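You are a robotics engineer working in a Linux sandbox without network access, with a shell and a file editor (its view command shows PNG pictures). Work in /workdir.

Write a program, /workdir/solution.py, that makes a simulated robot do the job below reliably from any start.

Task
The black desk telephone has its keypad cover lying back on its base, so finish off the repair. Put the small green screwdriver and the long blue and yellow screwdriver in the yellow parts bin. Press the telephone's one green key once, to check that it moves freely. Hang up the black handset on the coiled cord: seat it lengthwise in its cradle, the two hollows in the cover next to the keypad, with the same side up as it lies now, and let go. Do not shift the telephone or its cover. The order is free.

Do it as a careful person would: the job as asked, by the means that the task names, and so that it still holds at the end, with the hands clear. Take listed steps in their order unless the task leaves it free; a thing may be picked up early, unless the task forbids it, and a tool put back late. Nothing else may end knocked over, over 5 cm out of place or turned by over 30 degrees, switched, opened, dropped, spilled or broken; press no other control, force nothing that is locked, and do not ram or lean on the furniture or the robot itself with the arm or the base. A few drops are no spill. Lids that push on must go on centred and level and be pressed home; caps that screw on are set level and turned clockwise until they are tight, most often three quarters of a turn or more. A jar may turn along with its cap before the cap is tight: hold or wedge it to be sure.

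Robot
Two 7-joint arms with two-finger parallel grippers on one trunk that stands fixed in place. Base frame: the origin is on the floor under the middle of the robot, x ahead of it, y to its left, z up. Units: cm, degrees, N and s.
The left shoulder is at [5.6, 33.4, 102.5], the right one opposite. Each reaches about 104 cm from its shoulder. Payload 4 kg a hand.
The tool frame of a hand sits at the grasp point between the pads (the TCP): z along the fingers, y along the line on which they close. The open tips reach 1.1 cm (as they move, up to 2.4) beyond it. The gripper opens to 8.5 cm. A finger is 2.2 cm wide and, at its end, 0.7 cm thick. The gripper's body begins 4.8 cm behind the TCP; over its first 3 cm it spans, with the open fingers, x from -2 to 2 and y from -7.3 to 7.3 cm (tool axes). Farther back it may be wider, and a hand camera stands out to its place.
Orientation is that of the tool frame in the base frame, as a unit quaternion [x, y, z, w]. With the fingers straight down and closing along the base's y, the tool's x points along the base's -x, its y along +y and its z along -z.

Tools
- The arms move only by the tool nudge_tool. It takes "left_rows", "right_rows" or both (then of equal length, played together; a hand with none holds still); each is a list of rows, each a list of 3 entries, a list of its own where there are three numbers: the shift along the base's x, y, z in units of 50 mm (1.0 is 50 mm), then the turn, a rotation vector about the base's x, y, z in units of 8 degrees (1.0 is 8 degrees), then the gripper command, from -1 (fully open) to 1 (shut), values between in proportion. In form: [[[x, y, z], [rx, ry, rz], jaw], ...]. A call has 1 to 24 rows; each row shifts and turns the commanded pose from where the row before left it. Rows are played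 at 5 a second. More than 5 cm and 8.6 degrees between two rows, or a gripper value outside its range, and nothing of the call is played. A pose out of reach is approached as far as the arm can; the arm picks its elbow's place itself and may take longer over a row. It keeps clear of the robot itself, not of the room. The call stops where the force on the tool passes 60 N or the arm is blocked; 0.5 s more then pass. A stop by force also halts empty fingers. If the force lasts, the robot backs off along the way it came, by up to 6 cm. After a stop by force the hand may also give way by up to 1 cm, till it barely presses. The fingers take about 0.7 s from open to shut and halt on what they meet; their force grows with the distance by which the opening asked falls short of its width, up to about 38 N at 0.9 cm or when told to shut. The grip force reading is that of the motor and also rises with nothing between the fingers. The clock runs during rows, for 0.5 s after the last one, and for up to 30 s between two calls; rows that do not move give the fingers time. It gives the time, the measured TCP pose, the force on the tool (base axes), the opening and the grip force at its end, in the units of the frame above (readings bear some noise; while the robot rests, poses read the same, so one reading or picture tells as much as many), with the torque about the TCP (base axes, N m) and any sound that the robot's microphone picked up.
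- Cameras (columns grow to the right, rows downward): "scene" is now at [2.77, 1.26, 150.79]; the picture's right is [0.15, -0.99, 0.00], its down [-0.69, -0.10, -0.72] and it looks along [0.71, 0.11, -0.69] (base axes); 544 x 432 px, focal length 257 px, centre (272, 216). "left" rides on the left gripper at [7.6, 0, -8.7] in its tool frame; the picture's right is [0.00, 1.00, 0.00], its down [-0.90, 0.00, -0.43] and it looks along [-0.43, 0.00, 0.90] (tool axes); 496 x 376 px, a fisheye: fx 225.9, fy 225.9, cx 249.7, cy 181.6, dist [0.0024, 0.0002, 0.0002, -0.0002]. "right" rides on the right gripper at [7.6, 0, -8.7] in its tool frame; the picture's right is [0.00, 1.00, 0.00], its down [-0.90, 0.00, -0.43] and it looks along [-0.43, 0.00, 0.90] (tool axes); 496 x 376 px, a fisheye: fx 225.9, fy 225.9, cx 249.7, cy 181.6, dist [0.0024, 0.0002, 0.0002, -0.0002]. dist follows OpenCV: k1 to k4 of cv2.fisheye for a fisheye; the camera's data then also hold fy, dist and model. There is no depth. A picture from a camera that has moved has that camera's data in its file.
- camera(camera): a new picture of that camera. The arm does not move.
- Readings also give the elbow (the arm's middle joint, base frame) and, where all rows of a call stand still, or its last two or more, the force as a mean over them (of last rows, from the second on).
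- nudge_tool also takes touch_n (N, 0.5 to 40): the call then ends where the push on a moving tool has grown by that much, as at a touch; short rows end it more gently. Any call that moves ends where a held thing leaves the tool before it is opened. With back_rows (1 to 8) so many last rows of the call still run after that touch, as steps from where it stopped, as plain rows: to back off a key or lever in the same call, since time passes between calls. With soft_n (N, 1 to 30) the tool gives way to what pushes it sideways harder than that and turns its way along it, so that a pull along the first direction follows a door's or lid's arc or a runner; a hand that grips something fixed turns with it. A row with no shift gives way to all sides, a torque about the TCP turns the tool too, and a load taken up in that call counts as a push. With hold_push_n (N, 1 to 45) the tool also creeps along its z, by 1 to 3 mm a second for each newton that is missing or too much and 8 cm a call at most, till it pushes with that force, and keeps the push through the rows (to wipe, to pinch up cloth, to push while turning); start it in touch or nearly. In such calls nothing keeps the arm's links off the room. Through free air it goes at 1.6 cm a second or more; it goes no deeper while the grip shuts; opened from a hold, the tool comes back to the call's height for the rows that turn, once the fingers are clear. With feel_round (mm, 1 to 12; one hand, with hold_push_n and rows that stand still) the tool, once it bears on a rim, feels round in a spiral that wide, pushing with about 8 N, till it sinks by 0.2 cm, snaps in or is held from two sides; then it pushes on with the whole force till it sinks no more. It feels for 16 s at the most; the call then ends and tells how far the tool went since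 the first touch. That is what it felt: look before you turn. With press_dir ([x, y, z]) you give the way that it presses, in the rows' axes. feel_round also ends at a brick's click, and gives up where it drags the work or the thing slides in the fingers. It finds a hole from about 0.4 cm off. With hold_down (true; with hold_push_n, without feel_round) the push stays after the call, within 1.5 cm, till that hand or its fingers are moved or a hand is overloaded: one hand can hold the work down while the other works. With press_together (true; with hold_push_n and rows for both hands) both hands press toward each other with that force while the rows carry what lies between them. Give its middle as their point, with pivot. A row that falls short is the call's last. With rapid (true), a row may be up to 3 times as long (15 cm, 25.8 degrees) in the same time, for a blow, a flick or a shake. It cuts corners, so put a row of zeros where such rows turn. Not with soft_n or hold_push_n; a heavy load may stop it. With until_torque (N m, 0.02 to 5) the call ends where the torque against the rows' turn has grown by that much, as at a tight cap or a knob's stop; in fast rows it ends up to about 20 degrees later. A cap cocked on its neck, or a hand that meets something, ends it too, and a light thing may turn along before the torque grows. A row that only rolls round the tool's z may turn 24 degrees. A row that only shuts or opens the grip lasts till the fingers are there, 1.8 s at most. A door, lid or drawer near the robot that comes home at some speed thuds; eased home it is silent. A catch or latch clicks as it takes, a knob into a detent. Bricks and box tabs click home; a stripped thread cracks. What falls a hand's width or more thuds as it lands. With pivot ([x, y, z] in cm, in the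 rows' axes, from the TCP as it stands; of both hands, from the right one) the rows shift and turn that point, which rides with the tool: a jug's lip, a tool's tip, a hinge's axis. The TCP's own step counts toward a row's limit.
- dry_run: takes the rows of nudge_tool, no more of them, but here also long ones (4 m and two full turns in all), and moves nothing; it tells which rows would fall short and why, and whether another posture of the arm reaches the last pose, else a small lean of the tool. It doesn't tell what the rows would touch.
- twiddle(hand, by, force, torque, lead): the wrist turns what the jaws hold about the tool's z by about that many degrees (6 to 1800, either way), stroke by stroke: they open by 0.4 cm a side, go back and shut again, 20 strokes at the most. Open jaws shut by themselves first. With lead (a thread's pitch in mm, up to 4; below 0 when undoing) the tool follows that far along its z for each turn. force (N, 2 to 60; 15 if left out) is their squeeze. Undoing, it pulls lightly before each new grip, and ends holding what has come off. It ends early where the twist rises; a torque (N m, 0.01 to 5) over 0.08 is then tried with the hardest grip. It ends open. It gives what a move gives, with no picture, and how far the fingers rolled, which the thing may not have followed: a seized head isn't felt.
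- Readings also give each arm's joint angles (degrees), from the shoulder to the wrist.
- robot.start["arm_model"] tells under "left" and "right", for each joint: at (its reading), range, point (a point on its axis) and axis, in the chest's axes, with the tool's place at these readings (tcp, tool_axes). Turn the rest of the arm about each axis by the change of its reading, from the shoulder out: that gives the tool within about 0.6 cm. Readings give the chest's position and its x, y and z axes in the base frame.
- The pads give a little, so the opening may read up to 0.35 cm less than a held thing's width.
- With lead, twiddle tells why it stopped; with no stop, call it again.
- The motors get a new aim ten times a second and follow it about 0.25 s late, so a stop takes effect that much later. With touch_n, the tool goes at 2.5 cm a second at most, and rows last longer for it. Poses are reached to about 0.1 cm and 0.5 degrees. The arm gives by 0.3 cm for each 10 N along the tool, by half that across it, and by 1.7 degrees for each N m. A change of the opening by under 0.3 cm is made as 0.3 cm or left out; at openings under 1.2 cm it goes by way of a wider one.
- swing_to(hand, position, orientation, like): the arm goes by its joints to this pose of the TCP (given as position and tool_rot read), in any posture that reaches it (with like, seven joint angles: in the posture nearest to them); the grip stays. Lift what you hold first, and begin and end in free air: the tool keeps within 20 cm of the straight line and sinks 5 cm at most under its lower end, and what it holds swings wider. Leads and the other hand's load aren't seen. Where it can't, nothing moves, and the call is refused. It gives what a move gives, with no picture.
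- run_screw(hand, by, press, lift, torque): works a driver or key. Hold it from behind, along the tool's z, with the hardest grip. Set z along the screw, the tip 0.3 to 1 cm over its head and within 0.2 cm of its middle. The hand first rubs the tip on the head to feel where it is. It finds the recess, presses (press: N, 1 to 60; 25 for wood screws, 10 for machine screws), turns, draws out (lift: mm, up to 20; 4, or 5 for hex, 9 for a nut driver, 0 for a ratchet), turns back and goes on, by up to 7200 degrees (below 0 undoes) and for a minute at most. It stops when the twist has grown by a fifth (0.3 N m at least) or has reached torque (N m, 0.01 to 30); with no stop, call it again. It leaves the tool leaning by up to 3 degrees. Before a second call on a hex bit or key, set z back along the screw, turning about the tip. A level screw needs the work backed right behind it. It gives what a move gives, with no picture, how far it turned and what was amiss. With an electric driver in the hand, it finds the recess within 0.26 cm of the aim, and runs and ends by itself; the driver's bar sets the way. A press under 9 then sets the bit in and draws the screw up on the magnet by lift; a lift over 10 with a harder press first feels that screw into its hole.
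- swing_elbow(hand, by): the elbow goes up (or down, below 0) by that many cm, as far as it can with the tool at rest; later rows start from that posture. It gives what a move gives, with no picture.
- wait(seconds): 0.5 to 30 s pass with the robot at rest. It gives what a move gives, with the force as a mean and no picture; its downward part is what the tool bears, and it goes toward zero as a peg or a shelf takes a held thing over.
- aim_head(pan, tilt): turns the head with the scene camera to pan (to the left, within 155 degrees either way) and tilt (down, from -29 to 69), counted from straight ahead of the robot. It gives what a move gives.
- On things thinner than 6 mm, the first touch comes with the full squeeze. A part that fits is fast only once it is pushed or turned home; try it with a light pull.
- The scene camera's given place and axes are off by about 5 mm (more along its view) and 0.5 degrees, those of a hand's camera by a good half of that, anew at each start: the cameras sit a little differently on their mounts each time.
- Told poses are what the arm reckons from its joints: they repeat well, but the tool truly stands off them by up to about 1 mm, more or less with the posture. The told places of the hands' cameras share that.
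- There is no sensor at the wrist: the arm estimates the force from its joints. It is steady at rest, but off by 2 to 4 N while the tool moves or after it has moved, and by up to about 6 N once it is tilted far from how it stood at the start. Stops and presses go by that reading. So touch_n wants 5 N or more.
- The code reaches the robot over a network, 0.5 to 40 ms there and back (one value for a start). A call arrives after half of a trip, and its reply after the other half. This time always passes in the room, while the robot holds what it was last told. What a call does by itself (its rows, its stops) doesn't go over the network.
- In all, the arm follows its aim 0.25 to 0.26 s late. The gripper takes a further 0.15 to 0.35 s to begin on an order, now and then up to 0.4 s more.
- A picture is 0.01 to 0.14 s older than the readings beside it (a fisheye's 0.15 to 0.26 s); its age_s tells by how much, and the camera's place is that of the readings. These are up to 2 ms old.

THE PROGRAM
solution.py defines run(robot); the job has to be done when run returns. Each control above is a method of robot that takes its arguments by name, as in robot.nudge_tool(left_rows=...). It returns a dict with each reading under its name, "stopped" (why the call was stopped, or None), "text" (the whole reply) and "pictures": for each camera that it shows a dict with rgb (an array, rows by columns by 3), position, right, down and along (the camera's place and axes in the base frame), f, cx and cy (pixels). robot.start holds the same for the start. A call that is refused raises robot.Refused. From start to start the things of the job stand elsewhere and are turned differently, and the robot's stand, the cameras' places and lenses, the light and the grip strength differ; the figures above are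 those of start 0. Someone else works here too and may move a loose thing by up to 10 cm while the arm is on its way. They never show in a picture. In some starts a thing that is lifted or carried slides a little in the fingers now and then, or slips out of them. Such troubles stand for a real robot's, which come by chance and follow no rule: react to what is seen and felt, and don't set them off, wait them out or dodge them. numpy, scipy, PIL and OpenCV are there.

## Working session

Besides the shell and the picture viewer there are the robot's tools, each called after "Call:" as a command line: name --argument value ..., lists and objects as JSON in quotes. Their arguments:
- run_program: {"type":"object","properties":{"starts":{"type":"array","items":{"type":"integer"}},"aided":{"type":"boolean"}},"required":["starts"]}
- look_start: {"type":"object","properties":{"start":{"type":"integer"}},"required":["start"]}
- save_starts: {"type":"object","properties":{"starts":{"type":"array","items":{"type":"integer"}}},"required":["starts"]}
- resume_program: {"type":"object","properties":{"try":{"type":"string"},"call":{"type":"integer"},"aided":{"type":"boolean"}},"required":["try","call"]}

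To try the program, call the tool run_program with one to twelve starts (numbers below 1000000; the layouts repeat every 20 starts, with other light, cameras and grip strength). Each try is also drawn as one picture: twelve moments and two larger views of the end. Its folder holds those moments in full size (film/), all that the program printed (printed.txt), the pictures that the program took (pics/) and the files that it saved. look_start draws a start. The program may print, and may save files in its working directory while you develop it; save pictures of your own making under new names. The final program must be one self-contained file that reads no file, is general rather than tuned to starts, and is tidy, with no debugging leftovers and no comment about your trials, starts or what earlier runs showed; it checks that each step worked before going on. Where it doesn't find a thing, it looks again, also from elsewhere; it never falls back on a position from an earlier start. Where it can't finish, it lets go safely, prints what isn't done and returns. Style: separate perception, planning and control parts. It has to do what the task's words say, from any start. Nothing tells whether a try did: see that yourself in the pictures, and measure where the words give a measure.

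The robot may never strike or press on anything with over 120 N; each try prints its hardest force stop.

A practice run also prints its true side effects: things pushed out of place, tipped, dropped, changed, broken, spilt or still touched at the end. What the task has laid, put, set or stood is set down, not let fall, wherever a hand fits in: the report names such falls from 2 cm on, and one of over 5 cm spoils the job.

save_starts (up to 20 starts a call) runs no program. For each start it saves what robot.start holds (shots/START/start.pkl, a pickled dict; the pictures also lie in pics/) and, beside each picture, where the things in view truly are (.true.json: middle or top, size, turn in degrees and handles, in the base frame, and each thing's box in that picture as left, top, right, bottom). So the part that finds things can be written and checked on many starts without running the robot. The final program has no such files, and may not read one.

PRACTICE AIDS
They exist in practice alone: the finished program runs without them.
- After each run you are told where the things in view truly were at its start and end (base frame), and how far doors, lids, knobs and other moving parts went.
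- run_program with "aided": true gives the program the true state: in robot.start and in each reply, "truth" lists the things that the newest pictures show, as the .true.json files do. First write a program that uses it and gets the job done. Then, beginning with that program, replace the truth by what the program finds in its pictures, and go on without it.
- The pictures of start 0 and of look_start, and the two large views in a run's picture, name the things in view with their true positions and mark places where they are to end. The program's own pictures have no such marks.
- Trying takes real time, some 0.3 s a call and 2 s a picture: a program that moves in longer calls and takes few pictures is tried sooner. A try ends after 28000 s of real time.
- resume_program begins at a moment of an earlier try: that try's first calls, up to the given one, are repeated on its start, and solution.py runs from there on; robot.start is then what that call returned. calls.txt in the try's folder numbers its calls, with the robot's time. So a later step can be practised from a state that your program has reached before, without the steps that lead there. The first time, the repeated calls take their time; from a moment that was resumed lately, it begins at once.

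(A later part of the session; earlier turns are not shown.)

```bash
cd /workdir && cat src/d_planning.py
```

```text
# ======================================================================================
# Planning: pure geometry, from the poses of things to poses of the hands
# ======================================================================================

APPROACH = 8.0  # from this height a hand goes straight down onto the table
OVER_RIM = BIN.HEIGHT + 1.3  # and from this one into the bin
SWING_LEVEL = TABLE + 19.0  # empty hands travel above this
RELEASE_GAP = 1.6
DEEPEST_BITE = 1.5


def penalty(margin, wanted, least=0.0):
    """0 for an ample margin, rising to 1 at the least one and infinite below that."""
    return np.where(margin < least, np.inf, np.clip((wanted - margin) / (wanted - least), 0, None) ** 2)


def lowest(poses, points):
    return (poses[..., 2, :3] @ points.T).min(-1) + poses[..., 2, 3]


class Reach:
    """An arm's postures with the elbow at its highest."""
    UPPER_ARM, FOREARM, HAND, LONGEST = 42.08, 31.43, 30.95, 72.8

    def __init__(self, side, shoulder):
        self.side, self.shoulder = side, np.asarray(shoulder, float)

    def solve(self, tool):
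        """The joint angles as for a right arm, and the distance from shoulder to wrist."""
        wrist = origin(tool) - self.HAND * tool[..., :3, 2] - self.shoulder
        distance = norm(wrist, axis=-1)
        azimuth = np.degrees(np.arctan2(wrist[..., 1], wrist[..., 0]))
        bend = np.arccos(np.clip((distance ** 2 - self.UPPER_ARM ** 2 - self.FOREARM ** 2)
                                 / (2 * self.UPPER_ARM * self.FOREARM), -1, 1))
        lift = np.arccos(wrist[..., 2] / distance) - np.arctan2(
            self.FOREARM * np.sin(bend), self.UPPER_ARM + self.FOREARM * np.cos(bend))
        rest = turn("y", -np.degrees(lift + bend)) @ turn("z", -azimuth) @ tool @ turn("z", 180.0)
        wrist_angles = (-np.arctan2(rest[..., 1, 2], rest[..., 0, 2]), np.arccos(np.clip(rest[..., 2, 2], -1, 1)),
                        -np.arctan2(rest[..., 2, 1], -rest[..., 2, 0]))
        return np.degrees(np.stack([np.radians(azimuth), lift, 0 * lift, bend, *wrist_angles], -1)), distance

    def joints(self, tool):
        sign = 1 if self.side == "right" else -1
        return self.solve(tool)[0] * (sign, 1, sign, 1, sign, 1, sign)

    def strain(self, tool):
        """How near the poses are to the arm's limits; infinite beyond them."""
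        joints, distance = self.solve(tool)
        inward = joints[..., 0] * (1 if self.side == "right" else -1)
        return (penalty(self.LONGEST - distance, 2.0) + penalty(distance - 35.0, 5.0) + penalty(58.0 - inward, 8.0)
                + penalty(113.0 - joints[..., 5], 6.0) + penalty(joints[..., 5] - 20.0, 15.0)
                + penalty(100.0 - np.abs(joints[..., 4]), 20.0) + penalty(166.0 - np.abs(joints[..., 6]), 15.0))

    def strain_from_above(self, tool, height=APPROACH):
        return np.maximum(self.strain(tool), self.strain(shift(z=height) @ tool))

    def outward(self, point):
        return np.degrees(np.arctan2(point[1] - self.shoulder[1], point[0] - self.shoulder[0]))

    def raised(self, tool, level=SWING_LEVEL, points=hand_points(WIDE_OPEN)):
        """The pose above a tool pose at which the points clear a level, leaning as the reach calls for."""
        leans = np.arange(-20.0, 41.0, 2.0)
        frame = shift(*origin(tool)) @ turn("z", self.outward(origin(tool)))
        options = frame @ turn("y", -leans) @ inv(frame) @ tool
        options = shift(z=np.maximum(level - lowest(options, points), 0)) @ options
        excess = np.maximum(self.solve(options)[1] - self.LONGEST, 0)
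        return options[np.argmin(np.minimum(self.strain(options), 8.0) + excess + np.abs(leans) / 20)]

    def tilt_and_spin(self, tool):
        """An orientation as a tilt from the vertical and a spin that counts the wrist's winding."""
        across = np.cross((0, 0, -1), tool[:3, 2])
        tilt = across / max(norm(across), 1e-9) * np.arccos(np.clip(-tool[2, 2], -1, 1))
        spin = heading(Rotation.from_rotvec(-tilt).as_matrix() @ tool[:3, :3])
        wound = self.solve(tool)[0][[0, 4, 6]].sum()
        return np.r_[np.degrees(tilt), wound + wrapped(spin - wound)]

    def path(self, start, goal, step):
        """Poses on a straight line, eased at both ends and turning the way the wrist can go."""
        a, b = (np.r_[origin(pose), self.tilt_and_spin(pose)] for pose in (start, goal))
        if apart(start, goal)[1] < 20:
            b[6] = a[6] + wrapped(b[6] - a[6])
        strides = max(norm(b[:3] - a[:3]) / step, (norm(b[3:6] - a[3:6]) + abs(b[6] - a[6])) / 7.0)
        shares = np.linspace(0, 1, int(1.3 * strides) + 2)
        shares -= 0.3 * np.sin(2 * np.pi * shares) / (2 * np.pi)
        return np.array([twist(v[:6]) @ tool_pose((0, 0, 0), v[6]) for v in a + np.outer(shares, b - a)])


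class Obstacles:
    """What stands on the table: the known things as boxes, and the clutter; of the bin, it may be the inside."""

    def __init__(self, scene, *left_out, inside_bin=False, clutter_weight=1.0):
        self.firm, self.light = [], []
        for solid, pose in scene.poses.items():
            for low, high in () if solid in left_out else BIN.walls if solid is BIN and inside_bin else solid.boxes:
                box = (inv(pose @ shift(*np.add(low, high) / 2)), np.subtract(high, low) / 2)
                (self.light if isinstance(solid, Screwdriver) else self.firm).append(box)
        self.clutter, self.clutter_weight = scene.clutter, clutter_weight

    def gap(self, points, boxes=None):
        """The least distance to the boxes, for each set of points."""
        least = np.full(points.shape[:-2], np.inf)
        for frame, size in self.firm + self.light if boxes is None else boxes:
            beyond = np.abs(mapped(frame, points)) - size
            distance = norm(np.maximum(beyond, 0), axis=-1) + np.minimum(beyond.max(-1), 0)
            least = np.minimum(least, distance.min(-1))
        return least

    def cost(self, points):
        """Infinite where the points touch a firm thing; a screwdriver or the clutter may be brushed at a price.

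        That price grows with the height, for a tall thing is easily tipped.
        """
        price = self.clutter_weight * np.interp(points[..., 2] - TABLE, (1.5, 3.0), (0.15, 1.5))
        return (2 * penalty(self.gap(points, self.firm), 1.0, 0.1) + 4 * penalty(self.gap(points, self.light), 1.0, -1.5)
                + (price * penalty(self.clutter.gap(points), 1.2)).sum(-1))


# ---- looking and pressing ----


def plan_view(reaches, parked, target, obstacles, distance=30.0, swivel=0.0):
    """A hand and a pose, above the swing level, from which its camera looks steeply down at a point."""
    best = (np.inf, None, None)
    around, lean, roll = combinations(np.arange(-90, 91, 15), np.arange(10, 71, 5), np.arange(-30, 31, 10))
    for reach in reaches:
        cameras = tool_pose(target, reach.outward(target) + around, lean, roll) @ CAMERA_MOUNT
        cameras[:, :3, 3] = target - distance * cameras[:, :3, 2]
        tools = cameras @ inv(CAMERA_MOUNT)
        tools[:, 2, 3] += np.maximum(SWING_LEVEL - lowest(tools, hand_points(WIDE_OPEN)), 0)
        sight_lines = np.linspace(target + (0, 0, 1), origin(tools @ CAMERA_MOUNT), 12, axis=1)
        slant = np.degrees(np.arccos(np.clip(-cameras[:, 2, 2], -1, 1)))
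        cost = (reach.strain(tools) + (slant / 25) ** 2 + np.abs(around - swivel) / 45 + np.abs(roll) / 100
                + np.clip(3.0 - obstacles.gap(sight_lines), 0, 6) + 0.6 * (reach.side in parked))
        if cost.min() < best[0]:
            best = (cost.min(), reach.side, tools[np.argmin(cost)])
    return best[1:]


def plan_search(scene, solid):
    """Spots to look at for a thing: where it was last seen, then from there outward over the bench."""
    fixed = [origin(scene.poses[thing])[:2] for thing in (PHONE, BIN) if thing in scene.poses]
    middle = np.mean(fixed, 0) if fixed else np.array(WORK_AREA[:2])
    spots = [middle + offset for offset in itertools.product((0, 17, -17), repeat=2)]
    if solid in scene.poses:
        last = middle_of(solid, scene.poses[solid])[:2]
        spots = [last] + sorted(spots, key=lambda spot: norm(spot - last))
    return [np.r_[spot, TABLE] for spot in spots]


def plan_press(phone, reaches, obstacles):
    """A hand and its pose, in the green key's frame, with one corner of the shut fingertips on that key."""
    yaw, lean, roll = combinations(np.arange(0, 360, 15), (20, -20), (20, -20))
    tools = tool_pose((0, 0, 0), yaw, lean, roll)
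    tips = np.stack(combinations(np.linspace(-1.1, 1.1, 15), np.linspace(-0.75, 0.75, 11), finger_reach(0)), -1)
    tips = mapped(tools, tips)
    corner = tips[np.arange(len(tools)), tips[..., 2].argmin(1)]
    tools, tips = shift(*-corner.T) @ tools, tips - corner[:, None]

    # The rest of the fingertips must stay above the cover and well above the other keys.
    keys = PHONE.KEYS - (*PHONE.KEYS[0, :2], 0, 0)
    beyond = (np.abs(tips[..., None, :2] - keys[:, :2]) - keys[:, 2:] / 2).max(-1)
    over_cover = np.where(beyond[..., 0] > 0, tips[..., 2], np.inf).min(1)
    over_keys = np.where(beyond[..., 1:].min(-1) < 0.3, tips[..., 2], np.inf).min(1)
    cost = penalty(over_cover, 0.35, 0.1) + 2 * penalty(over_keys, 2.5 * PHONE.KEY_TRAVEL, PHONE.KEY_TRAVEL)

    placed = phone @ PHONE.GREEN_KEY @ tools
    cost += obstacles.cost(mapped(placed, hand_points(0.0)))
    costs = np.array([cost + reach.strain_from_above(placed) + reach.solve(placed)[1] / 100 for reach in reaches])
    hand, best = np.unravel_index(np.argmin(costs), costs.shape)
    return (reaches[hand].side, tools[best]) if np.isfinite(costs.min()) else (None, None)


# ---- taking ----


def lowered(tools, opening, floor, most):
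    """The poses moved along the fingers till the hand meets the floor at this opening, but no further than most."""
    room = (lowest(tools, hand_points(opening)) - floor) / -tools[..., 2, 2]
    return tools @ shift(z=np.minimum(room, most))


def entering(tools, width, opening, floor):
    """The poses at which fingers at this opening come as far down as they can of what they will when shut."""
    return lowered(tools, opening, floor, finger_reach(width) - finger_reach(opening))


def higher_pad(tools, opening):
    """How far down the higher of the two pads comes."""
    corners = mapped(tools, mirrored(finger_outline(opening)[:1]))[..., 2]
    return np.maximum(corners[..., :2].min(-1), corners[..., 2:].min(-1))


@dataclass
class Grasp:
    """A way to take a thing; hold is the thing's pose in the tool's frame once the fingers are shut on width."""
    side: str
    tool: np.ndarray
    opening: float
    width: float
    floor: float
    hold: np.ndarray
    style: tuple
    cost: float

    @property
    def on_shaft(self):
        return self.width < 1.0

    def entering(self, opening):
        return entering(self.tool, self.width, opening, self.floor)


# Pairs of how far the hand stands off the thing's middle, and the gap at the nearer pad.
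PLAIN_FIT = [(0.0, 0.7)]
WIDE_FITS = [(0.0, 1.3), (0.0, 0.8)]
TIGHT_FITS = PLAIN_FIT + [(0.0, 0.4)] + [(off * sign, 0.45) for off in (0.6, 1.2, 1.8, 2.4, 3.0) for sign in (1, -1)]


def plan_grasps(shape, pose, reaches, obstacles, fits, rolls=(0, 4, -4, 8, -8, 14, -14), rise=APPROACH):
    """The best grasp of each style (hand, place on the thing, camera's side, lean)."""
    best, floor = {}, origin(pose)[2] - shape.rest_height
    flip, lean, roll = combinations((0, 180), np.arange(-42, 43, 6), rolls)
    along = turn("z", heading(pose))
    tilted = along @ turn("x", roll) @ turn("z", flip) @ tool_pose((0, 0, 0), 0, lean)
    for (grip, width), (off, slack) in itertools.product(shape.grips.items(), fits):
        opening = width + 2 * (abs(off) + slack)
        if opening > WIDE_OPEN:
            continue
        pushed = shift(*(off * along[:3, 1])) @ pose
        spot = origin(pushed @ shift(grip))
        tips_on_spot = shift(*spot) @ tilted @ shift(z=-finger_reach(width))
        tools = lowered(tips_on_spot, width + 0.6, floor, DEEPEST_BITE)
        entries = entering(tools, width, opening, floor)
        bite = (inv(tips_on_spot) @ tools)[:, 2, 3] + 0.6 * np.abs(np.tan(np.radians(lean)))
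        cost = (3 * penalty(bite, 1.2, 0.1) + penalty(spot[2] - higher_pad(entries, opening), 0.2, -0.4)
                + 0.27 * abs(grip - next(iter(shape.grips))) / shape.width + 0.4 * (lean / 30) ** 2 + 0.1 * (roll / 10) ** 2
                + 5 * penalty(width, 1.5) + 0.4 * abs(off) + (fits[0][1] - slack))
        strains = [reach.strain_from_above(tools, rise) for reach in reaches]
        usable = np.isfinite(cost + np.min(strains, 0))
        closing = np.linspace(opening, width, 1 + int(opening - width))
        cost[usable] += np.max([obstacles.cost(mapped(entering(tools[usable], width, gap, floor), hand_points(gap)))
                                for gap in closing], 0)
        for reach, strain in zip(reaches, strains):
            for k in np.flatnonzero(np.isfinite(cost + strain)):
                style = (reach.side, grip, int(flip[k]), int(lean[k]))
                if style not in best or cost[k] + strain[k] < best[style].cost:
                    best[style] = Grasp(reach.side, tools[k], opening, width, floor, inv(tools[k]) @ pushed,
                                        style, cost[k] + strain[k])
    return list(best.values())


def plan_taking(scene, shape, reaches):
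    """The grasps for a thing where it lies now."""
    pose = scene.poses[shape]
    if scene.in_bin(shape):
        walls = Obstacles(scene, shape, inside_bin=True)
        return plan_grasps(shape, pose, reaches, walls, TIGHT_FITS[:6], np.arange(-24, 25, 2), OVER_RIM)
    if shape is HANDSET:
        # The fingertips stay above the small things around the handset.
        obstacles = Obstacles(scene, shape, PHONE if scene.on_phone(shape) else None, clutter_weight=0.0)
        return plan_grasps(shape, pose, reaches, obstacles, WIDE_FITS, (0,))
    return plan_grasps(shape, pose, reaches, Obstacles(scene, shape), TIGHT_FITS)


def plan_drag(scene, shape, grasp, reach):
    """Where to draw a screwdriver that lies under something or is only held by its shaft; None if it can be lifted."""
    obstacles, radii = Obstacles(scene, shape), shape.rod[:, 3]
    rod = mapped(grasp.tool @ grasp.hold, shape.rod[:, :3])
    overhung = (scene.clutter.gap(rod + (0, 0, 2.5)) < np.minimum(radii + 0.2, 1.0)).any()
    if scene.in_bin(shape) or not (overhung or grasp.on_shaft):
        return None
    x, y, yaw = combinations(np.arange(-5.0, 5.1, 0.5), np.arange(-5.0, 5.1, 0.5), np.arange(-24, 25, 4))
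    pivot = shift(*origin(grasp.tool))
    moves = pivot @ shift(x, y, 0.3) @ turn("z", yaw) @ inv(pivot)
    rods, tools = mapped(moves, rod), moves @ grasp.tool
    off_things = obstacles.gap(rods[..., None, :]) - radii
    room = np.minimum(scene.clutter.gap(rods + (0, 0, 1.5)) - radii, off_things)
    cost = (2 * penalty(room, 1.0 + 1.5 * radii, -1.5).sum(1) + penalty(off_things.min(1), 1.0, 0.2)
            + obstacles.cost(mapped(tools, hand_points(grasp.width + RELEASE_GAP))) + reach.strain_from_above(tools)
            + 0.1 * np.hypot(x, y) + 0.01 * np.abs(yaw))
    return tools[np.argmin(cost)] if np.isfinite(cost.min()) else grasp.tool


def choose_grasp(grasps, onward_cost):
    """The grasp that is cheapest together with what follows it, and that total."""
    best, least = None, np.inf
    for grasp in sorted(grasps, key=lambda grasp: grasp.cost):
        if grasp.cost < least and (total := grasp.cost + onward_cost(grasp)) < least:
            best, least = grasp, total
    return best, least


# ---- carrying and laying down ----


def way_up(scene, shape, pose):
    """The shift that lifts a lying thing clear; in the bin, it has to pass the ledge of the back wall."""
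    if not scene.over(BIN, middle_of(shape, pose)):
        return shift(z=APPROACH)
    bin_pose, balls = scene.poses[BIN], np.vstack(shape.parts)
    overhang = (mapped(inv(bin_pose) @ pose, balls[:, :3])[:, 1] + balls[:, 3]).max() - BIN.LEDGE_Y
    return shift(*(-max(overhang + 0.7, 0.0) * bin_pose[:3, 1])) @ shift(z=OVER_RIM)


def plan_carry(reach, start, goal, points, obstacles):
    """The lowest way from start to goal on which the points of hand and load pass over everything."""
    for level in TABLE + np.arange(Clutter.HEIGHT + 1.0, OVER_RIM + 3.0, 0.5):
        ends = [pose if lowest(pose, points) > level else reach.raised(pose, level, points) for pose in (start, goal)]
        poses = reach.path(*ends, 2.5)
        poses[:, 2, 3] += np.maximum(level - lowest(poses, points), 0)
        if obstacles.gap(mapped(poses, points)).min() > 1.0:
            break
    return poses


def laid_down(shape, grasp, yaw, roll, floor):
    """Poses of a held screwdriver and of the tool, as low over a floor as the opening hand allows, and costs."""
    upright = grasp.hold @ turn("x", np.degrees(np.arctan2(grasp.hold[2, 1], -grasp.hold[2, 2])))
    things = shape.lying(0, 0, yaw, floor) @ turn("x", roll)
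    tools = things @ inv(upright)
    hand = np.vstack([hand_points(grasp.width), hand_points(grasp.width + RELEASE_GAP)])
    drop = np.maximum(floor + 0.15 - lowest(tools, hand), 0.1)
    return shift(z=drop) @ things, shift(z=drop) @ tools, penalty(1.3 - drop, 1.1) + 0.2 * (roll / 20) ** 2


@dataclass
class Placement:
    """Where the tool lets go of a thing, where that then lies, and from where the tool comes down."""
    cost: float = np.inf
    tool: np.ndarray = None
    thing: np.ndarray = None
    above: np.ndarray = None


def plan_into_bin(scene, shape, grasp, reach, near=None):
    """The best placement in the bin, clear of its walls and, as far as may be, of the other screwdriver."""
    bin_pose, other = scene.poses[BIN], GREEN if shape is BLUE else BLUE
    yaw, roll = combinations(np.arange(0, 360, 4), np.arange(-30, 31, 5))
    things, tools, cost = laid_down(shape, grasp, yaw, roll, BIN.FLOOR)
    rod, hand = shape.rod, hand_points(grasp.width + RELEASE_GAP)
    radius = np.r_[rod[:, 3], np.zeros(len(hand))]
    x, y, z = np.moveaxis(np.concatenate([mapped(things, rod[:, :3]), mapped(tools, hand)], 1), -1, 0)

    # The range of shifts in the bin's frame that keep the screwdriver and the hand off the walls.
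    inside, wall = z < OVER_RIM, BIN.INNER_X + 0.02 * z - radius
    left, right = np.where(inside, -wall - x, -np.inf).max(1), np.where(inside, wall - x, np.inf).min(1)
    behind_front = inside & ((z < BIN.FRONT_HEIGHT + 1.0) | (np.abs(x + (left + right)[:, None] / 2) > 4.0))
    front = np.where(behind_front, radius - BIN.INNER_Y - y, -np.inf).max(1)
    back = np.where(inside, np.where(radius > 0, BIN.INNER_Y - radius, BIN.LEDGE_Y) - y, np.inf).min(1)
    spare_x, spare_y = np.minimum((right - left) / 2, 1.2), np.minimum((back - front) / 2, 1.2)
    cost = cost + 3 * penalty(spare_x, 1.0, 0.2) + 3 * penalty(spare_y, 0.9, 0.2)

    k, share_x, share_y = combinations(np.flatnonzero(np.isfinite(cost)), (0, 0.5, 1), (0, 0.5, 1))
    if not len(k):
        return Placement()
    spots = shift((left + spare_x)[k] + share_x * (right - left - 2 * spare_x)[k],
                  (front + spare_y)[k] + share_y * (back - front - 2 * spare_y)[k])
    things, tools = bin_pose @ spots @ things[k], bin_pose @ spots @ tools[k]
    cost = cost[k] + reach.strain_from_above(tools, OVER_RIM)
    if scene.in_bin(other):
        fingertips = mirrored(finger_outline(grasp.width + RELEASE_GAP)[1:2])
        low = np.concatenate([mapped(things, rod[:, :3]), mapped(tools, fingertips)], 1)
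        centres, radii = mapped(scene.poses[other], other.rod[:, :3]), other.rod[:, 3]
        gaps = norm(low[:, :, None, :2] - centres[:, :2], axis=-1).min(1) - radii
        cost += (3 * (0.3 + radii) * penalty(gaps, 1.8, -1.5)).max(1)
    elif shape is GREEN:
        # The long screwdriver will need the middle of the bin.
        off_middle = norm((mapped(things, rod[:, :3]) - origin(bin_pose))[..., :2], axis=-1) - rod[:, 3]
        cost += 1.5 * penalty(off_middle.min(1), 4.5, -1.0)
    if near is not None:
        cost += 0.03 * norm(origin(tools) - origin(near), axis=1) + 0.6 * rotation_of(inv(near) @ tools).magnitude()
    best = np.argmin(cost)
    return Placement(cost[best], tools[best], things[best], way_up(scene, shape, things[best]) @ tools[best])


def plan_onto_table(scene, shape, grasp, reach, onward_cost):
    """The best placement on the bare table near the bin, counting what it costs to go on from there."""
    obstacles, anchor = Obstacles(scene), origin(scene.poses[BIN]) * (1, 1, 0)
    yaw, roll = combinations(np.arange(0, 360, 15), (0, 10, -10, 20, -20))
    things, tools, cost = laid_down(shape, grasp, yaw, roll, TABLE)
    spots = plane_grid(shift(*anchor[:2]), 36.0, 2.0).reshape(-1, 3)
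    spots = spots[(scene.clutter.room(spots) > 1.0) & scene.over_table(spots)]
    spot, k = combinations(np.arange(len(spots)), np.flatnonzero(np.isfinite(cost)))
    things, tools = shift(*spots[spot].T) @ things[k], shift(*spots[spot].T) @ tools[k]
    handles, shafts = mapped(things, shape.body[::4, :3]), mapped(things, shape.shaft[::4, :3])
    cost = (cost[k] + reach.strain_from_above(tools) + 0.02 * norm(spots[spot] - anchor, axis=1)
            + penalty((scene.clutter.room(handles) * scene.over_table(handles)).min(1), 4.0, 2.0)
            + penalty(scene.clutter.room(shafts).min(1), 1.5, 0.2))
    best = Placement()
    for way in np.unique(yaw):
        options = np.flatnonzero((yaw[k] == way) & np.isfinite(cost))
        if not len(options):
            continue
        points = np.concatenate([mapped(things[options], shape.edges),
                                 mapped(tools[options], hand_points(grasp.width + RELEASE_GAP))], 1)
        totals = cost[options] + obstacles.cost(points) + 2 * penalty(obstacles.gap(points), 3.0, 1.0)
        option, total = options[np.argmin(totals)], totals.min()
        lying = shape.lying(*origin(things[option])[:2], way)
        if total < best.cost and (total := total + onward_cost(lying)) < best.cost:
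            best = Placement(total, tools[option], lying, shift(z=APPROACH) @ tools[option])
    return best


def plan_onto_cradle(grasp, reach, phone, obstacles):
    """The handset's placement; its cord's end has to swing round on the side away from the keys."""
    thing = phone @ PHONE.CRADLE
    tool = thing @ inv(grasp.hold)
    spin = reach.tilt_and_spin(tool)[3] - reach.tilt_and_spin(grasp.tool)[3]
    proper_spin = heading(PHONE.CRADLE) - heading(inv(phone) @ grasp.tool @ grasp.hold)
    hand = mapped(tool, hand_points(grasp.width + RELEASE_GAP))
    cost = reach.strain_from_above(tool) + obstacles.cost(hand) + 10.0 * (abs(spin - proper_spin) > 180.0)
    return Placement(cost, tool, thing, shift(z=APPROACH) @ tool)
```

```bash
cd /workdir && cat src/e_control.py
```

```text
# ======================================================================================
# Control: the moves of the arms
# ======================================================================================

TOUCH = 10.0


class Setback(Exception):
    """A step did not work out."""


class Arm:
    """One arm; aim is the pose that it was last told, from which its next rows count."""

    def __init__(self, robot, side, readings):
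        self.robot, self.side, self.readings = robot, side, readings
        joints = readings["arm_model"][side]["point"]
        shoulder = np.array([*joints[0][:2], joints[1][2]]) @ readings["chest axes"] + readings["chest position"]
        self.reach = Reach(side, shoulder)
        self.home = tool_pose(shoulder + (20.0, -7.0 * np.sign(shoulder[1]), 15.5), 0.0)
        self.aim, self.jaw = self.pose, -1.0
        self.mount_error, self.calibrated = np.eye(4), False
        self.clicks = 0

    def read(self, name):
        return np.array(self.readings[f"{self.side}_{name}"])

    @property
    def pose(self):
        return rigid(self.read("position"), Rotation.from_quat(self.read("tool_rot")))

    @property
    def width(self):
        return float(self.read("grip_width"))

    @property
    def parked(self):
        return within(self.pose, self.home, 2.0, 2.0)

    def call(self, control, **arguments):
        """Runs a control and keeps its readings; returns why it was stopped, if it was."""
        try:
            self.readings.update(getattr(self.robot, control)(**arguments))
        except self.robot.Refused as refusal:
            raise Setback(f"the {self.side} arm refused a move: {refusal}") from refusal
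        self.clicks += self.readings["text"].count("click")
        return self.readings["stopped"]

    def look(self):
        self.call("wait", seconds=0.5)
        view = View(self.robot.camera(camera=self.side)["pictures"][self.side], self.mount_error)
        return view.without([mapped(self.pose, piece) for piece in hand_pieces(self.width)])

    def play(self, rows, **options):
        return self.call("nudge_tool", **{f"{self.side}_rows": rows}, **options)

    def follow(self, poses, **options):
        """Plays the rows from the aim through these poses; returns whether they all ran."""
        rows = [[list((origin(b) - origin(a)) / 5.0), list(rotation_of(b @ inv(a)).as_rotvec(degrees=True) / 8.0),
                 self.jaw] for a, b in zip([self.aim, *poses], poses)]
        ran = not any(self.play(rows[first:first + 24], **options) for first in range(0, len(rows), 24))
        self.aim = poses[-1] if ran else self.pose
        if "left the tool" in (self.readings["stopped"] or ""):
            raise Setback("it slipped out of the fingers")
        return ran

    def reaches(self, poses, **options):
        """Follows the poses; returns whether the tool arrived at the last."""
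        if not self.follow(poses, **options):
            return False
        if not within(self.pose, self.aim, 0.5, 2.5):
            self.call("wait", seconds=1.0)
        arrived = within(self.pose, self.aim, 0.8, 3.0)
        if not arrived:
            self.aim = self.pose
        return arrived

    def travel(self, poses):
        """Follows the poses through free air, keeping the elbow up."""
        for first in range(0, len(poses), 18):
            if not self.reaches(poses[first:first + 18]):
                raise Setback(f"the {self.side} arm did not get through: {self.readings['stopped'] or 'out of reach'}")
            if len(poses) > 9 and abs(self.read("joint angles")[2]) > 20.0:
                self.call("swing_elbow", hand=self.side, by=15.0)

    def glide(self, goal, step=2.5):
        if not within(self.aim, goal, 0.02, 0.1):
            self.travel(self.reach.path(self.aim, goal, step)[1:])

    def head_for(self, goal, step, **options):
        """Goes straight toward a goal as far as it can; returns whether it arrived."""
        return within(self.aim, goal, 0.02, 0.1) or self.reaches(self.reach.path(self.aim, goal, step)[1:], **options)

    def feel_toward(self, goal):
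        """Moves slowly, ending at a touch; returns how far the goal is still off."""
        self.head_for(goal, 0.5, touch_n=TOUCH)
        return apart(self.pose, goal)[0]

    def press(self, pose, direction, depths, most):
        """Steps to depths along a direction, up to a push of most newtons or just past a click; returns the latter."""
        clicks, resting = self.clicks, self.read("wrist_force")
        for depth in depths:
            clicked = self.clicks > clicks
            ran = self.follow([shift(*(depth * direction)) @ pose] * 3)
            if clicked or not ran or (resting - self.read("wrist_force")) @ direction > most:
                break
        return self.clicks > clicks

    def swing(self, goal):
        """Takes the empty hand through free air to a pose, into the posture with the elbow high."""
        stopped = self.call("swing_to", hand=self.side, position=list(origin(goal)),
                            orientation=list(rotation_of(goal).as_quat()), like=list(self.reach.joints(goal)))
        self.aim = self.pose
        if stopped:
            raise Setback(f"the {self.side} arm was stopped: {stopped}")

    def set_opening(self, opening):
        jaw = float(np.clip(1.0 - 2.0 * opening / WIDE_OPEN, -1.0, 1.0))
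        if jaw != self.jaw:
            self.jaw = jaw
            self.play([[[0, 0, 0], [0, 0, 0], jaw]] * 3)

    def withdraw(self):
        """Takes the empty hand straight up as far as it reaches, on to the swing level, and opens it there."""
        rises = np.arange(SWING_LEVEL - lowest(self.aim, hand_points(WIDE_OPEN)), 0.5, -1.0)
        if len(rises):
            possible = np.isfinite(self.reach.strain(shift(z=rises) @ self.aim)) | (rises < APPROACH)
            self.head_for(shift(z=rises[possible][0]) @ self.aim, 1.5)
            if not self.head_for(self.reach.raised(self.aim), 3.5):
                self.draw_in()
        self.set_opening(WIDE_OPEN)

    def draw_in(self):
        """Takes the hand straight back to its place by the shoulder, without turning it."""
        self.head_for(rigid(origin(self.home), rotation_of(self.aim)), 3.5)

    def park(self):
        if not self.parked:
            self.withdraw()
            self.swing(self.home)


@dataclass
class Load:
    """A thing in a hand."""
    arm: Arm
    shape: Shape
    grasp: Grasp

    @property
    def pose(self):
        return self.arm.pose @ self.grasp.hold

    @property
    def points(self):
        return np.vstack([hand_points(self.grasp.width), mapped(self.grasp.hold, self.shape.edges)])

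    @property
    def gripped(self):
        return self.arm.width > 0.4 * self.grasp.width
```

```bash
cd /workdir && cat src/f_job.py
```

```text
# ======================================================================================
# The job
# ======================================================================================

ROUNDS = 3
TRIES = 4
HANDOVER_COST = 3.0  # of laying a screwdriver down on its way to the bin and taking it anew


class Job:
    def __init__(self, robot):
        self.robot, readings = robot, dict(robot.start)
        self.arms = {side: Arm(robot, side, readings) for side in ("left", "right")}
        self.reaches = [arm.reach for arm in self.arms.values()]
        self.scene = Scene()
        self.load = None
        self.failed_grasps = []
        self.laid_in_bin, self.seen_in_bin = set(), set()
        self.key_pressed = self.hung_up = False

    # ---- looking ----

    def bring(self, side, pose):
        """Swings one hand to a pose above the bench, with the other one parked."""
        for arm in self.arms.values():
            if arm.side != side:
                arm.park()
        arm = self.arms[side]
        arm.withdraw()
        if not within(arm.pose, pose, 1.0, 1.0):
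            arm.swing(pose)
        return arm

    def look_at(self, target, solid, reaches=None, **wishes):
        """Points a hand's camera at a spot, past all but the thing looked for; returns the arm and its picture."""
        parked = [arm.side for arm in self.arms.values() if arm.parked]
        obstacles = Obstacles(self.scene, solid, inside_bin=self.scene.over(BIN, target))
        side, pose = plan_view(reaches or self.reaches, parked, target, obstacles, **wishes)
        if side is None:
            raise Setback("no hand can look there")
        arm = self.bring(side, pose)
        return arm, arm.look()

    def survey(self):
        """Gets the arms out of the head camera's way, finds the large things with it and readies the hands' cameras."""
        for arm in self.arms.values():
            arm.draw_in()
            arm.park()
        pan, tilt = self.robot.start["head pan, tilt"]
        for aside in (0, 20, -20):
            if aside:
                self.arms["left"].call("aim_head", pan=pan + aside, tilt=tilt)
            view = View(self.robot.camera(camera="scene")["pictures"]["scene"])
            if all([solid in self.scene.poses or self.scene.locate(view, solid) for solid in (PHONE, BIN, HANDSET)]):
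                break
        self.require(PHONE)
        for arm in self.arms.values():
            self.calibrate(arm)

    def find(self, solid):
        """Has a hand's camera look at a thing from close by, searching the bench if need be."""
        for spot in plan_search(self.scene, solid):
            for _ in range(2):
                try:
                    _, view = self.look_at(spot, solid)
                except Setback:
                    break
                shows = self.scene.locate(view, solid)
                self.scene.take_in(view, solid)
                if not shows:
                    break
                looked_at, spot = spot, plan_search(self.scene, solid)[0]
                if norm(spot - looked_at) < 8.0:
                    return
        raise Setback(f"the {solid.name} is not to be seen")

    def require(self, *solids):
        for solid in solids:
            if solid not in self.scene.poses:
                self.find(solid)

    def measure_keypad(self, arm, view):
        mount_errors = self.scene.measure_keypad(arm.side, view)
        for side, mount_error in (mount_errors or {}).items():
            self.arms[side].mount_error = mount_error
        return mount_errors is not None

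    def calibrate(self, arm):
        """Looks at the keypad from several sides, which tells how the hand's camera sits on its mount."""
        if arm.calibrated:
            return
        views = []
        for swivel, distance in ((-60.0, 25.0), (60.0, 25.0), (0.0, 36.0)):
            keypad = origin(self.scene.poses[PHONE] @ PHONE.KEYPAD)
            views.append(self.look_at(keypad, PHONE, [arm.reach], distance=distance, swivel=swivel)[1])
            arm.calibrated |= self.measure_keypad(arm, views[-1])
        self.scene.map_clutter(*(view.remounted(arm.mount_error) for view in views))

    # ---- taking and carrying ----

    def grasps(self, shape):
        grasps = plan_taking(self.scene, shape, self.reaches)
        for grasp in grasps:
            grasp.cost += 0.5 * sum(within(grasp.tool, failed, 0.7, 10.0) for failed in self.failed_grasps)
        return grasps

    def refine(self, arm, shape, grasp):
        """The same style of grasp by a new picture, or None if the thing is no longer there."""
        before, view = self.scene.poses[shape], arm.look()
        if not self.scene.locate(view, shape) or not within(self.scene.poses[shape], before, 2.5, 15.0):
            return None
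        self.scene.locate(view, BIN)
        self.scene.map_clutter(view)
        return min((new for new in self.grasps(shape) if new.style[:3] == grasp.style[:3]),
                   key=lambda new: new.cost + abs(new.style[3] - grasp.style[3]), default=None)

    def hover_over(self, shape, onward_cost):
        """Brings a hand straight above a thing; returns the grasp, or None if it has to be planned anew."""
        self.find(shape)
        grasp, _ = choose_grasp(self.grasps(shape), onward_cost)
        if grasp is None:
            raise Setback(f"no hand can take the {shape.name} where it lies")
        arm = self.arms[grasp.side]
        self.calibrate(arm)
        self.bring(arm.side, arm.reach.raised(grasp.tool))
        for _ in range(2):
            if (grasp := self.refine(arm, shape, grasp)) is None:
                return None
            arm.set_opening(grasp.opening)
            arm.glide(shift(z=OVER_RIM if self.scene.in_bin(shape) else APPROACH) @ grasp.tool)
        return grasp

    def close_on(self, shape, grasp):
        """Goes down around a thing and shuts the fingers; returns whether they hold it."""
        arm, expected = self.arms[grasp.side], self.scene.poses[shape]
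        if arm.feel_toward(grasp.entering(grasp.opening)) > 0.45:
            self.failed_grasps.append(grasp.tool)
            return False
        seen, fit = refit_lying(arm.look(), shape, expected)
        hard_to_see = grasp.on_shaft or self.scene.on_phone(shape)
        if not hard_to_see and (fit < 0.45 or apart(seen, expected)[0] > 1.3):
            self.failed_grasps.append(grasp.tool)
            return False
        for opening in np.arange(grasp.opening - 1.2, grasp.width + 1.4, -1.2):
            arm.glide(min(arm.aim, grasp.entering(opening), key=lambda pose: -origin(pose)[2]))
            arm.set_opening(opening)
            arm.glide(grasp.entering(opening))
        arm.glide(grasp.tool)
        arm.set_opening(0.0)
        if abs(arm.width - grasp.width) < min(0.5, 0.6 * grasp.width):
            return True
        self.failed_grasps.append(grasp.tool)
        arm.set_opening(grasp.opening)
        return False

    def pick_up(self, shape, onward_cost):
        for _ in range(TRIES):
            grasp = self.hover_over(shape, onward_cost)
            if grasp is None or not self.close_on(shape, grasp):
                continue
            arm = self.arms[grasp.side]
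            in_the_open = None if shape is HANDSET else plan_drag(self.scene, shape, grasp, arm.reach)
            self.load, pose = Load(arm, shape, grasp), self.scene.poses.pop(shape)
            if in_the_open is None:
                arm.glide(way_up(self.scene, shape, pose) @ grasp.tool, 1.5)
                return
            arm.feel_toward(in_the_open)
            self.let_go()
        raise Setback(f"the fingers did not get hold of the {shape.name}")

    def look_at_load(self):
        """Sees how the thing now sits in the fingers; returns the picture without it."""
        load = self.load
        view = load.arm.look()
        behind = self.scene.pieces(PHONE) if load.shape is HANDSET else []
        pose, fit = fit_held(view.without(behind), load.shape, load.pose, load.grasp.style[1])
        if not load.gripped or fit < 0.25:
            raise Setback(f"the {load.shape.name} is not in the fingers as it was taken")
        if fit > 0.55:
            load.grasp.hold = inv(load.arm.pose) @ pose
        return view.without(pieces_of(load.shape, load.pose))

    def carry(self, goal):
        arm = self.load.arm
        poses = plan_carry(arm.reach, arm.aim, goal, self.load.points, Obstacles(self.scene))
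        arm.glide(poses[0], 2.0)
        arm.travel(poses[1:])
        arm.glide(goal, 2.0)

    def let_go(self):
        load, self.load = self.load, None
        self.scene.lay(load.shape, load.pose)
        load.arm.set_opening(load.grasp.width + RELEASE_GAP)
        load.arm.withdraw()

    def lay_on_table(self, tool):
        self.carry(shift(z=APPROACH) @ tool)
        self.load.arm.feel_toward(tool)
        self.let_go()

    def recover(self):
        """After a setback: a thing still in the hand goes back to where it was taken, and the hands go up."""
        if (load := self.load) is not None:
            load.arm.call("wait", seconds=1.0)
            self.failed_grasps.append(load.grasp.tool)
            with contextlib.suppress(Setback):
                if load.gripped:
                    self.lay_on_table(load.grasp.tool)
            with contextlib.suppress(Setback):
                if self.load is not None and load.gripped:
                    load.arm.feel_toward(shift(z=TABLE - lowest(load.arm.aim, load.points)) @ load.arm.aim)
            if self.load is not None:
                self.let_go()
        for arm in self.arms.values():
            arm.withdraw()

    # ---- the key ----

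    def press_key(self):
        self.require(PHONE)
        side, on_key = plan_press(self.scene.poses[PHONE], self.reaches, Obstacles(self.scene, PHONE))
        if side is None:
            raise Setback("the green key is out of reach")
        arm = self.arms[side]
        self.calibrate(arm)

        def over_key(height):
            return self.scene.poses[PHONE] @ PHONE.GREEN_KEY @ shift(z=height) @ on_key

        self.bring(side, arm.reach.raised(over_key(0.0)))
        arm.glide(over_key(5.0))
        if not (arm.calibrated and self.measure_keypad(arm, arm.look())):
            raise Setback("the keypad does not show from close by")
        arm.set_opening(0.0)
        arm.glide(over_key(0.6), 1.5)
        inward = origin(over_key(-1.0)) - origin(over_key(0.0))
        self.key_pressed = arm.press(over_key(0.0), inward, np.arange(-0.15, 1.0, 0.15), 8.0)
        arm.withdraw()
        if not self.key_pressed:
            raise Setback("the green key did not click")

    # ---- the screwdrivers ----

    def into_bin(self, shape, grasp, near=None):
        return plan_into_bin(self.scene, shape, grasp, self.arms[grasp.side].reach, near)

    def lower_into_bin(self, dearest):
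        """Returns whether the screwdriver was laid in the bin; if not, it is still in the hand."""
        load, arm = self.load, self.load.arm
        self.look_at_load()
        plan = self.into_bin(load.shape, load.grasp)
        if plan.cost > dearest:
            return False
        self.carry(plan.above)
        for attempt in range(TRIES):
            if not self.scene.locate(self.look_at_load(), BIN):
                return False
            before, plan = plan, self.into_bin(load.shape, load.grasp, plan.tool)
            if plan.cost > dearest + 1.5:
                return False
            self.carry(plan.above)
            if not within(plan.tool, before.tool, 3.0, 15.0):
                continue
            past_ledge = shift(z=APPROACH - OVER_RIM) @ plan.above
            if (all(arm.feel_toward(pose) < 0.5 for pose in (past_ledge, shift(z=APPROACH) @ plan.tool))
                    and arm.feel_toward(plan.tool) < 1.4 + 0.5 * attempt):
                self.let_go()
                return True
            arm.glide(shift(z=max(origin(past_ledge)[2] - origin(arm.aim)[2], 0.0)) @ arm.aim, 1.0)
            arm.glide(past_ledge, 1.0)
            arm.glide(plan.above, 1.0)
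        return False

    def hand_over(self):
        """Lays the screwdriver on the table in such a way that a new grasp gets it into the bin."""
        load, obstacles, costs = self.load, Obstacles(self.scene), {}

        def to_bin(grasp):
            if grasp.style not in costs:
                costs[grasp.style] = self.into_bin(load.shape, grasp).cost
            return costs[grasp.style]

        def onward_cost(lying):
            return choose_grasp(plan_grasps(load.shape, lying, self.reaches, obstacles, PLAIN_FIT), to_bin)[1]

        plan = plan_onto_table(self.scene, load.shape, load.grasp, load.arm.reach, onward_cost)
        if plan.tool is None:
            raise Setback(f"there is no room to lay the {load.shape.name} down")
        self.lay_on_table(plan.tool)

    def check_bin(self):
        for _ in range(2):
            _, view = self.look_at(origin(self.scene.poses[BIN]), BIN, distance=36.0)
            if self.scene.locate(view, BIN):
                self.scene.take_in(view, BIN)
                self.seen_in_bin = self.scene.look_into_bin(view)
                self.laid_in_bin &= self.seen_in_bin
                return
            self.find(BIN)
        raise Setback("the inside of the bin is not to be seen")

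    def stowed(self, shape):
        return shape in self.laid_in_bin & self.seen_in_bin

    def stow(self, shape):
        """Lays a screwdriver in the bin; one that has merely dropped in may be propped up, and is taken anew."""
        self.require(PHONE, BIN)
        for dearest in HANDOVER_COST + np.arange(TRIES + 1):
            self.check_bin()
            if self.stowed(shape):
                return
            self.pick_up(shape, lambda grasp, most=dearest: min(self.into_bin(shape, grasp).cost, most))
            if self.lower_into_bin(dearest + 0.5):
                self.laid_in_bin.add(shape)
            else:
                self.hand_over()
        raise Setback(f"the {shape.name} does not go into the bin")

    # ---- the handset ----

    def onto_cradle(self, grasp):
        reach = self.arms[grasp.side].reach
        return plan_onto_cradle(grasp, reach, self.scene.poses[PHONE], Obstacles(self.scene, HANDSET, clutter_weight=0.0))

    def seat_handset(self, tool):
        """Sets the handset down and loosens the grip; if the hook is not down then, it is gripped again."""
        arm, clicks = self.load.arm, self.load.arm.clicks
        if arm.feel_toward(shift(z=2.0) @ tool) > 0.3:
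            return False
        arm.press(tool, np.array((0.0, 0.0, -1.0)), np.arange(-1.6, 1.3, 0.2), 6.0)
        if origin(arm.pose)[2] > origin(tool)[2] + 0.5:
            return False
        arm.set_opening(self.load.grasp.width + RELEASE_GAP)
        hook_down = (arm.clicks - clicks) % 2 == 1
        if not hook_down:
            arm.set_opening(0.0)
        return hook_down

    def hang_up(self):
        self.require(PHONE)
        self.pick_up(HANDSET, lambda grasp: self.onto_cradle(grasp).cost)
        load, arm = self.load, self.load.arm
        for _ in range(TRIES):
            # Beside the telephone the handset stands out against the table, and the keypad shows.
            beside = shift(*(-11.0 * self.scene.poses[PHONE][:3, 0]))
            self.carry(beside @ self.onto_cradle(load.grasp).above)
            self.measure_keypad(arm, self.look_at_load())
            plan = self.onto_cradle(load.grasp)
            self.carry(plan.above)
            if self.seat_handset(plan.tool):
                self.let_go()
                self.scene.poses[HANDSET] = plan.thing
                return self.check_cradle()
            arm.glide(plan.above, 1.5)
        raise Setback("the handset did not settle on the hook")

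    def check_cradle(self):
        for swivel in (0.0, 45.0, -45.0):
            keypad = origin(self.scene.poses[PHONE] @ PHONE.KEYPAD)
            arm, view = self.look_at(keypad, PHONE, distance=28.0, swivel=swivel)
            if self.measure_keypad(arm, view) and shows_hung_up(view, self.scene.poses[PHONE]):
                self.hung_up = True
                return
        raise Setback("the handset does not show in the cradle")

    # ---- all of it ----

    def open_steps(self):
        steps = (("press the green key", self.key_pressed, self.press_key),
                 ("put the green screwdriver in the bin", self.stowed(GREEN), lambda: self.stow(GREEN)),
                 ("put the blue screwdriver in the bin", self.stowed(BLUE), lambda: self.stow(BLUE)),
                 ("hang up the handset", self.hung_up, self.hang_up))
        return {name: step for name, done, step in steps if not done}

    def attempt(self, name, step):
        """Returns whether a step ran through; after a setback the hands are empty and clear again."""
        try:
            step()
            return True
        except Setback as setback:
            print(f"Could not {name}: {setback}")
            with contextlib.suppress(Setback):
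                self.recover()
            return False

    def work(self):
        self.attempt("survey the bench", self.survey)
        for _ in range(ROUNDS):
            for name, step in self.open_steps().items():
                any(self.attempt(name, step) for _ in range(3))
        for arm in self.arms.values():
            self.attempt("park an arm", arm.park)
        print("Not done: " + "; ".join(self.open_steps()) if self.open_steps() else "Done.")


def run(robot):
    Job(robot).work()
```

```bash
cd /workdir && cat dev/brief.sh dev/log.sh dev/dropper.py dev/hooks.py; ls runs/026_start68; cat runs/026_start68/printed.txt | tail -30
```

```text
#!/bin/bash
# brief.sh RUNPREFIX: grasps, setbacks and detours of each start of a run
for d in /workdir/runs/$1_start*; do echo "== $(basename $d) $(grep -c . $d/log.txt) lines: $(grep -h 'hover_over Grasp' $d/log.txt | sed "s/.*Grasp//; s/ tool.*//; s/'//g; s/ //g; s/open/o/; s/cost/ c/" | tr '\n' ' ')"; grep -n "! \|> lay_anew\|close_on False\|hover_over$\|STOPPED\|fit 0\.[0-7]\|fit -" $d/log.txt | sed 's/: */: /' | cut -c1-${2:-150}; done
#!/bin/bash
# log.sh run [from to width]: the log without routine lines
f=/workdir/runs/$1/log.txt; [ -f $f ] || f=$(ls /workdir/runs/$1/*/log.txt 2>/dev/null | head -1); [ -f "$f" ] || f=/workdir/runs/$1/printed.txt
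grep -v "locate .* None\|< feel\|> feel\|< look_at\|> look_at\|< measure\|> measure\|> refine\|> calibrate\|> close_on\|> hover\|> let_go\|camera [lr]" $f | sed 's/^ *//; s/nudge_tool/nt/; s/ screwdriver//g' | cut -c1-${4:-170} | sed -n "${2:-1},${3:-400}p"


# ---- development only: drops a load once at a random point of its way ----
_jobs = []
_init = Job.__init__
def _init2(self, robot):
    _init(self, robot); _jobs.append(self)
    seed = int(np.asarray(robot.start["pictures"]["scene"]["rgb"], np.int64).sum()) + SEED
    rng = np.random.default_rng(seed)
    self._left = {s: rng.uniform(*r) for s, r in WAYS().items()}
    _p("drops", {s.name: round(v, 1) for s, v in self._left.items()})
Job.__init__ = _init2
_play = Arm.play
def _play2(self, rows, **options):
    job = _jobs[-1]; load = job.load
    if load is None or load.arm is not self or load.shape not in job._left or "touch_n" in options or load.grasp.on_shaft:
        return _play(self, rows, **options)
    for k, row in enumerate(rows):
        job._left[load.shape] -= 5 * norm(row[0])
        if job._left[load.shape] < 0:
            del job._left[load.shape]
            _play(self, rows[:k + 1], **options)
            _p("! DROP", load.shape.name, _ps(load.pose))
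            jaw = 1.0 - 2.0 * (load.grasp.width + 0.5) / WIDE_OPEN
            _play(self, [[[0, 0, 0], [0, 0, 0], jaw]] * 5)
            _play(self, [[[0, 0, 0], [0, 0, 0], 1.0]] * 3)
            self.readings["stopped"] = "the held thing left the tool"
            return self.readings["stopped"]
    return _play(self, rows, **options)
Arm.play = _play2
SEED = 0
WAYS = lambda: {GREEN: (6, 32), BLUE: (6, 30), HANDSET: (6, 33)}


# ---- development logging (not part of the final file) ----
import time as _time, traceback as _tb, functools as _ft
_depth = [0]
_log = []
def _p(*a):
    if not _log: _log.append(open("log.txt", "w"))
    print("  " * _depth[0] + " ".join(str(x) for x in a), file=_log[0], flush=True)
def _ps(p):
    if p is None: return "None"
    return "(%.2f %.2f %.2f|yaw %.1f pitch %.1f)" % (*origin(p), heading(p), -np.degrees(np.arcsin(np.clip(p[2, 0], -1, 1))))
def _fmt(x):
    if isinstance(x, np.ndarray) and x.shape == (4, 4): return _ps(x)
    if isinstance(x, np.ndarray): return str(np.round(x, 1).tolist()) if x.size < 8 else "array%s" % (x.shape,)
    if isinstance(x, Grasp): return "Grasp%s open %.1f cost %.2f tool %s" % (x.style, x.opening, x.cost, _ps(x.tool))
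    if isinstance(x, Placement): return "Placement(%.2f tool %s thing %s)" % (x.cost, _ps(x.tool), _ps(x.thing))
    if hasattr(x, "name"): return x.name
    if isinstance(x, Arm): return x.side
    if isinstance(x, tuple): return "(" + ", ".join(_fmt(y) for y in x) + ")"
    if isinstance(x, (float, np.floating)): return "%.2f" % x
    if isinstance(x, (bool, np.bool_, int, str, type(None))): return str(x)
    return type(x).__name__
def _trace(cls, name):
    f = getattr(cls, name)
    @_ft.wraps(f)
    def g(self, *a, **k):
        _p(">", name, *[_fmt(x) for x in a]); _depth[0] += 1
        try:
            r = f(self, *a, **k)
        except Setback as e:
            _depth[0] -= 1; _p("! %s: %s" % (name, e)); raise
        _depth[0] -= 1
        if r is not None: _p("<", name, _fmt(r))
        return r
    setattr(cls, name, g)
for _n, _f in list(vars(Job).items()):
    if callable(_f) and _n not in ("__init__", "stowed", "grasps", "into_bin", "onto_cradle", "open_steps", "attempt", "work", "require", "bring", "look_at"):
        _trace(Job, _n)
_trace(Arm, "press"); _trace(Arm, "feel_toward")
_locate = Scene.locate
def _loc(self, view, solid, *a, **k):
    r = _locate(self, view, solid, *a, **k)
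    _p("  locate", solid.name, _ps(self.poses[solid]) if r else None); return r
Scene.locate = _loc
_mk = Scene.measure_keypad
def _mkp(self, side, view):
    r = _mk(self, side, view)
    if r: _p("  phone", _ps(self.poses[PHONE]), "keys", len(self.sightings[-1][2]), {s: np.round(np.r_[origin(m), rotation_of(m).as_rotvec(degrees=True)], 2).tolist() for s, m in r.items()})
    return r
Scene.measure_keypad = _mkp
_lib = Scene.look_into_bin
def _libp(self, view):
    r = _lib(self, view); _p("  in bin", [s.name for s in r]); return r
Scene.look_into_bin = _libp
def _wrap_fn(name, show):
    f = globals()[name]
    def g(*a, **k):
        t = _time.process_time(); r = f(*a, **k); _p("  %s [%.1fs]" % (name, _time.process_time() - t), show(r, a)); return r
    globals()[name] = g
_wrap_fn("fit_held", lambda r, a: "told %s fitted %s rel %s fit %.2f" % (_ps(a[2]), _ps(r[0]), _ps(inv(a[2]) @ r[0]), r[1]))
_wrap_fn("plan_onto_table", lambda r, a: _fmt(r))
_lower = Job.into_bin
def _ib(self, shape, grasp, near=None):
    r = _lower(self, shape, grasp, near)
    if self.load is not None and grasp is self.load.grasp: _p("  into_bin", _fmt(r))
    return r
Job.into_bin = _ib

class _Spy:
    def __init__(self, robot):
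        self._r, self._n, self._pic = robot, 0, 0
        self.start, self.Refused = robot.start, robot.Refused
    def __getattr__(self, name):
        f = getattr(self._r, name)
        def g(**k):
            self._n += 1
            r = f(**k)
            side = k.get("hand") or ("left" if "left_rows" in k else "right" if "right_rows" in k else None)
            s = "#%d %s" % (self._n, name)
            if name == "camera": s += " " + k["camera"]
            if side:
                rows = k.get(side + "_rows")
                s += " %s t=%.0f" % (side[0].upper(), r["clock"]) + (" rows %d" % len(rows) if rows else "")
                s += " at %s F %s w %.2f" % (np.round(r[side + "_position"], 2).tolist(), np.round(r[side + "_wrist_force"], 1).tolist(), r[side + "_grip_width"])
                s += " j3 %.0f" % r[side + "_joint angles"][2]
            if r.get("stopped"): s += " STOPPED " + str(r["stopped"])[11:75]
            heard = [l for l in r.get("text", "").splitlines() if "heard" in l]
            if heard: s += " " + " ".join(heard)
            if side and r[side + "_grip_width"] < 5 and r.get("truth"):
                tool = rigid(r[side + "_position"], Rotation.from_quat(r[side + "_tool_rot"]))
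                for t in r["truth"]:
                    if t["name"] in ("blue screwdriver", "green screwdriver", "telephone handset") and norm(np.subtract(t["centre"], origin(tool))) < 12:
                        s += " | %s %s span %.1f" % (t["name"][:5], np.round(mapped(inv(tool), [t["centre"]])[0], 1).tolist(), np.ptp(t["foot_top_z"]))
            if name != "wait" or heard: _p(s)
            return r
        return g

_run = run
def run(robot):
    t = _time.process_time()
    try:
        _run(_Spy(robot))
    except Exception:
        print(_tb.format_exc())
    print("cpu %.0f s" % (_time.process_time() - t))
calls.txt
film
film.png
log.txt
pics
printed.txt
solution.py
Could not put the green screwdriver in the bin: it slipped out of the fingers
Could not put the blue screwdriver in the bin: it slipped out of the fingers
Could not hang up the handset: it slipped out of the fingers
Done.
cpu 199 s
```

```bash
cd /workdir && dev/brief.sh 026_start68 170 | head -80
```

```text
== 026_start68_start*  lines: grep: /workdir/runs/026_start68_start*/log.txt: No such file or directory
grep: /workdir/runs/026_start68_start*/log.txt: No such file or directory
grep: /workdir/runs/026_start68_start*/log.txt: No such file or directory
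```

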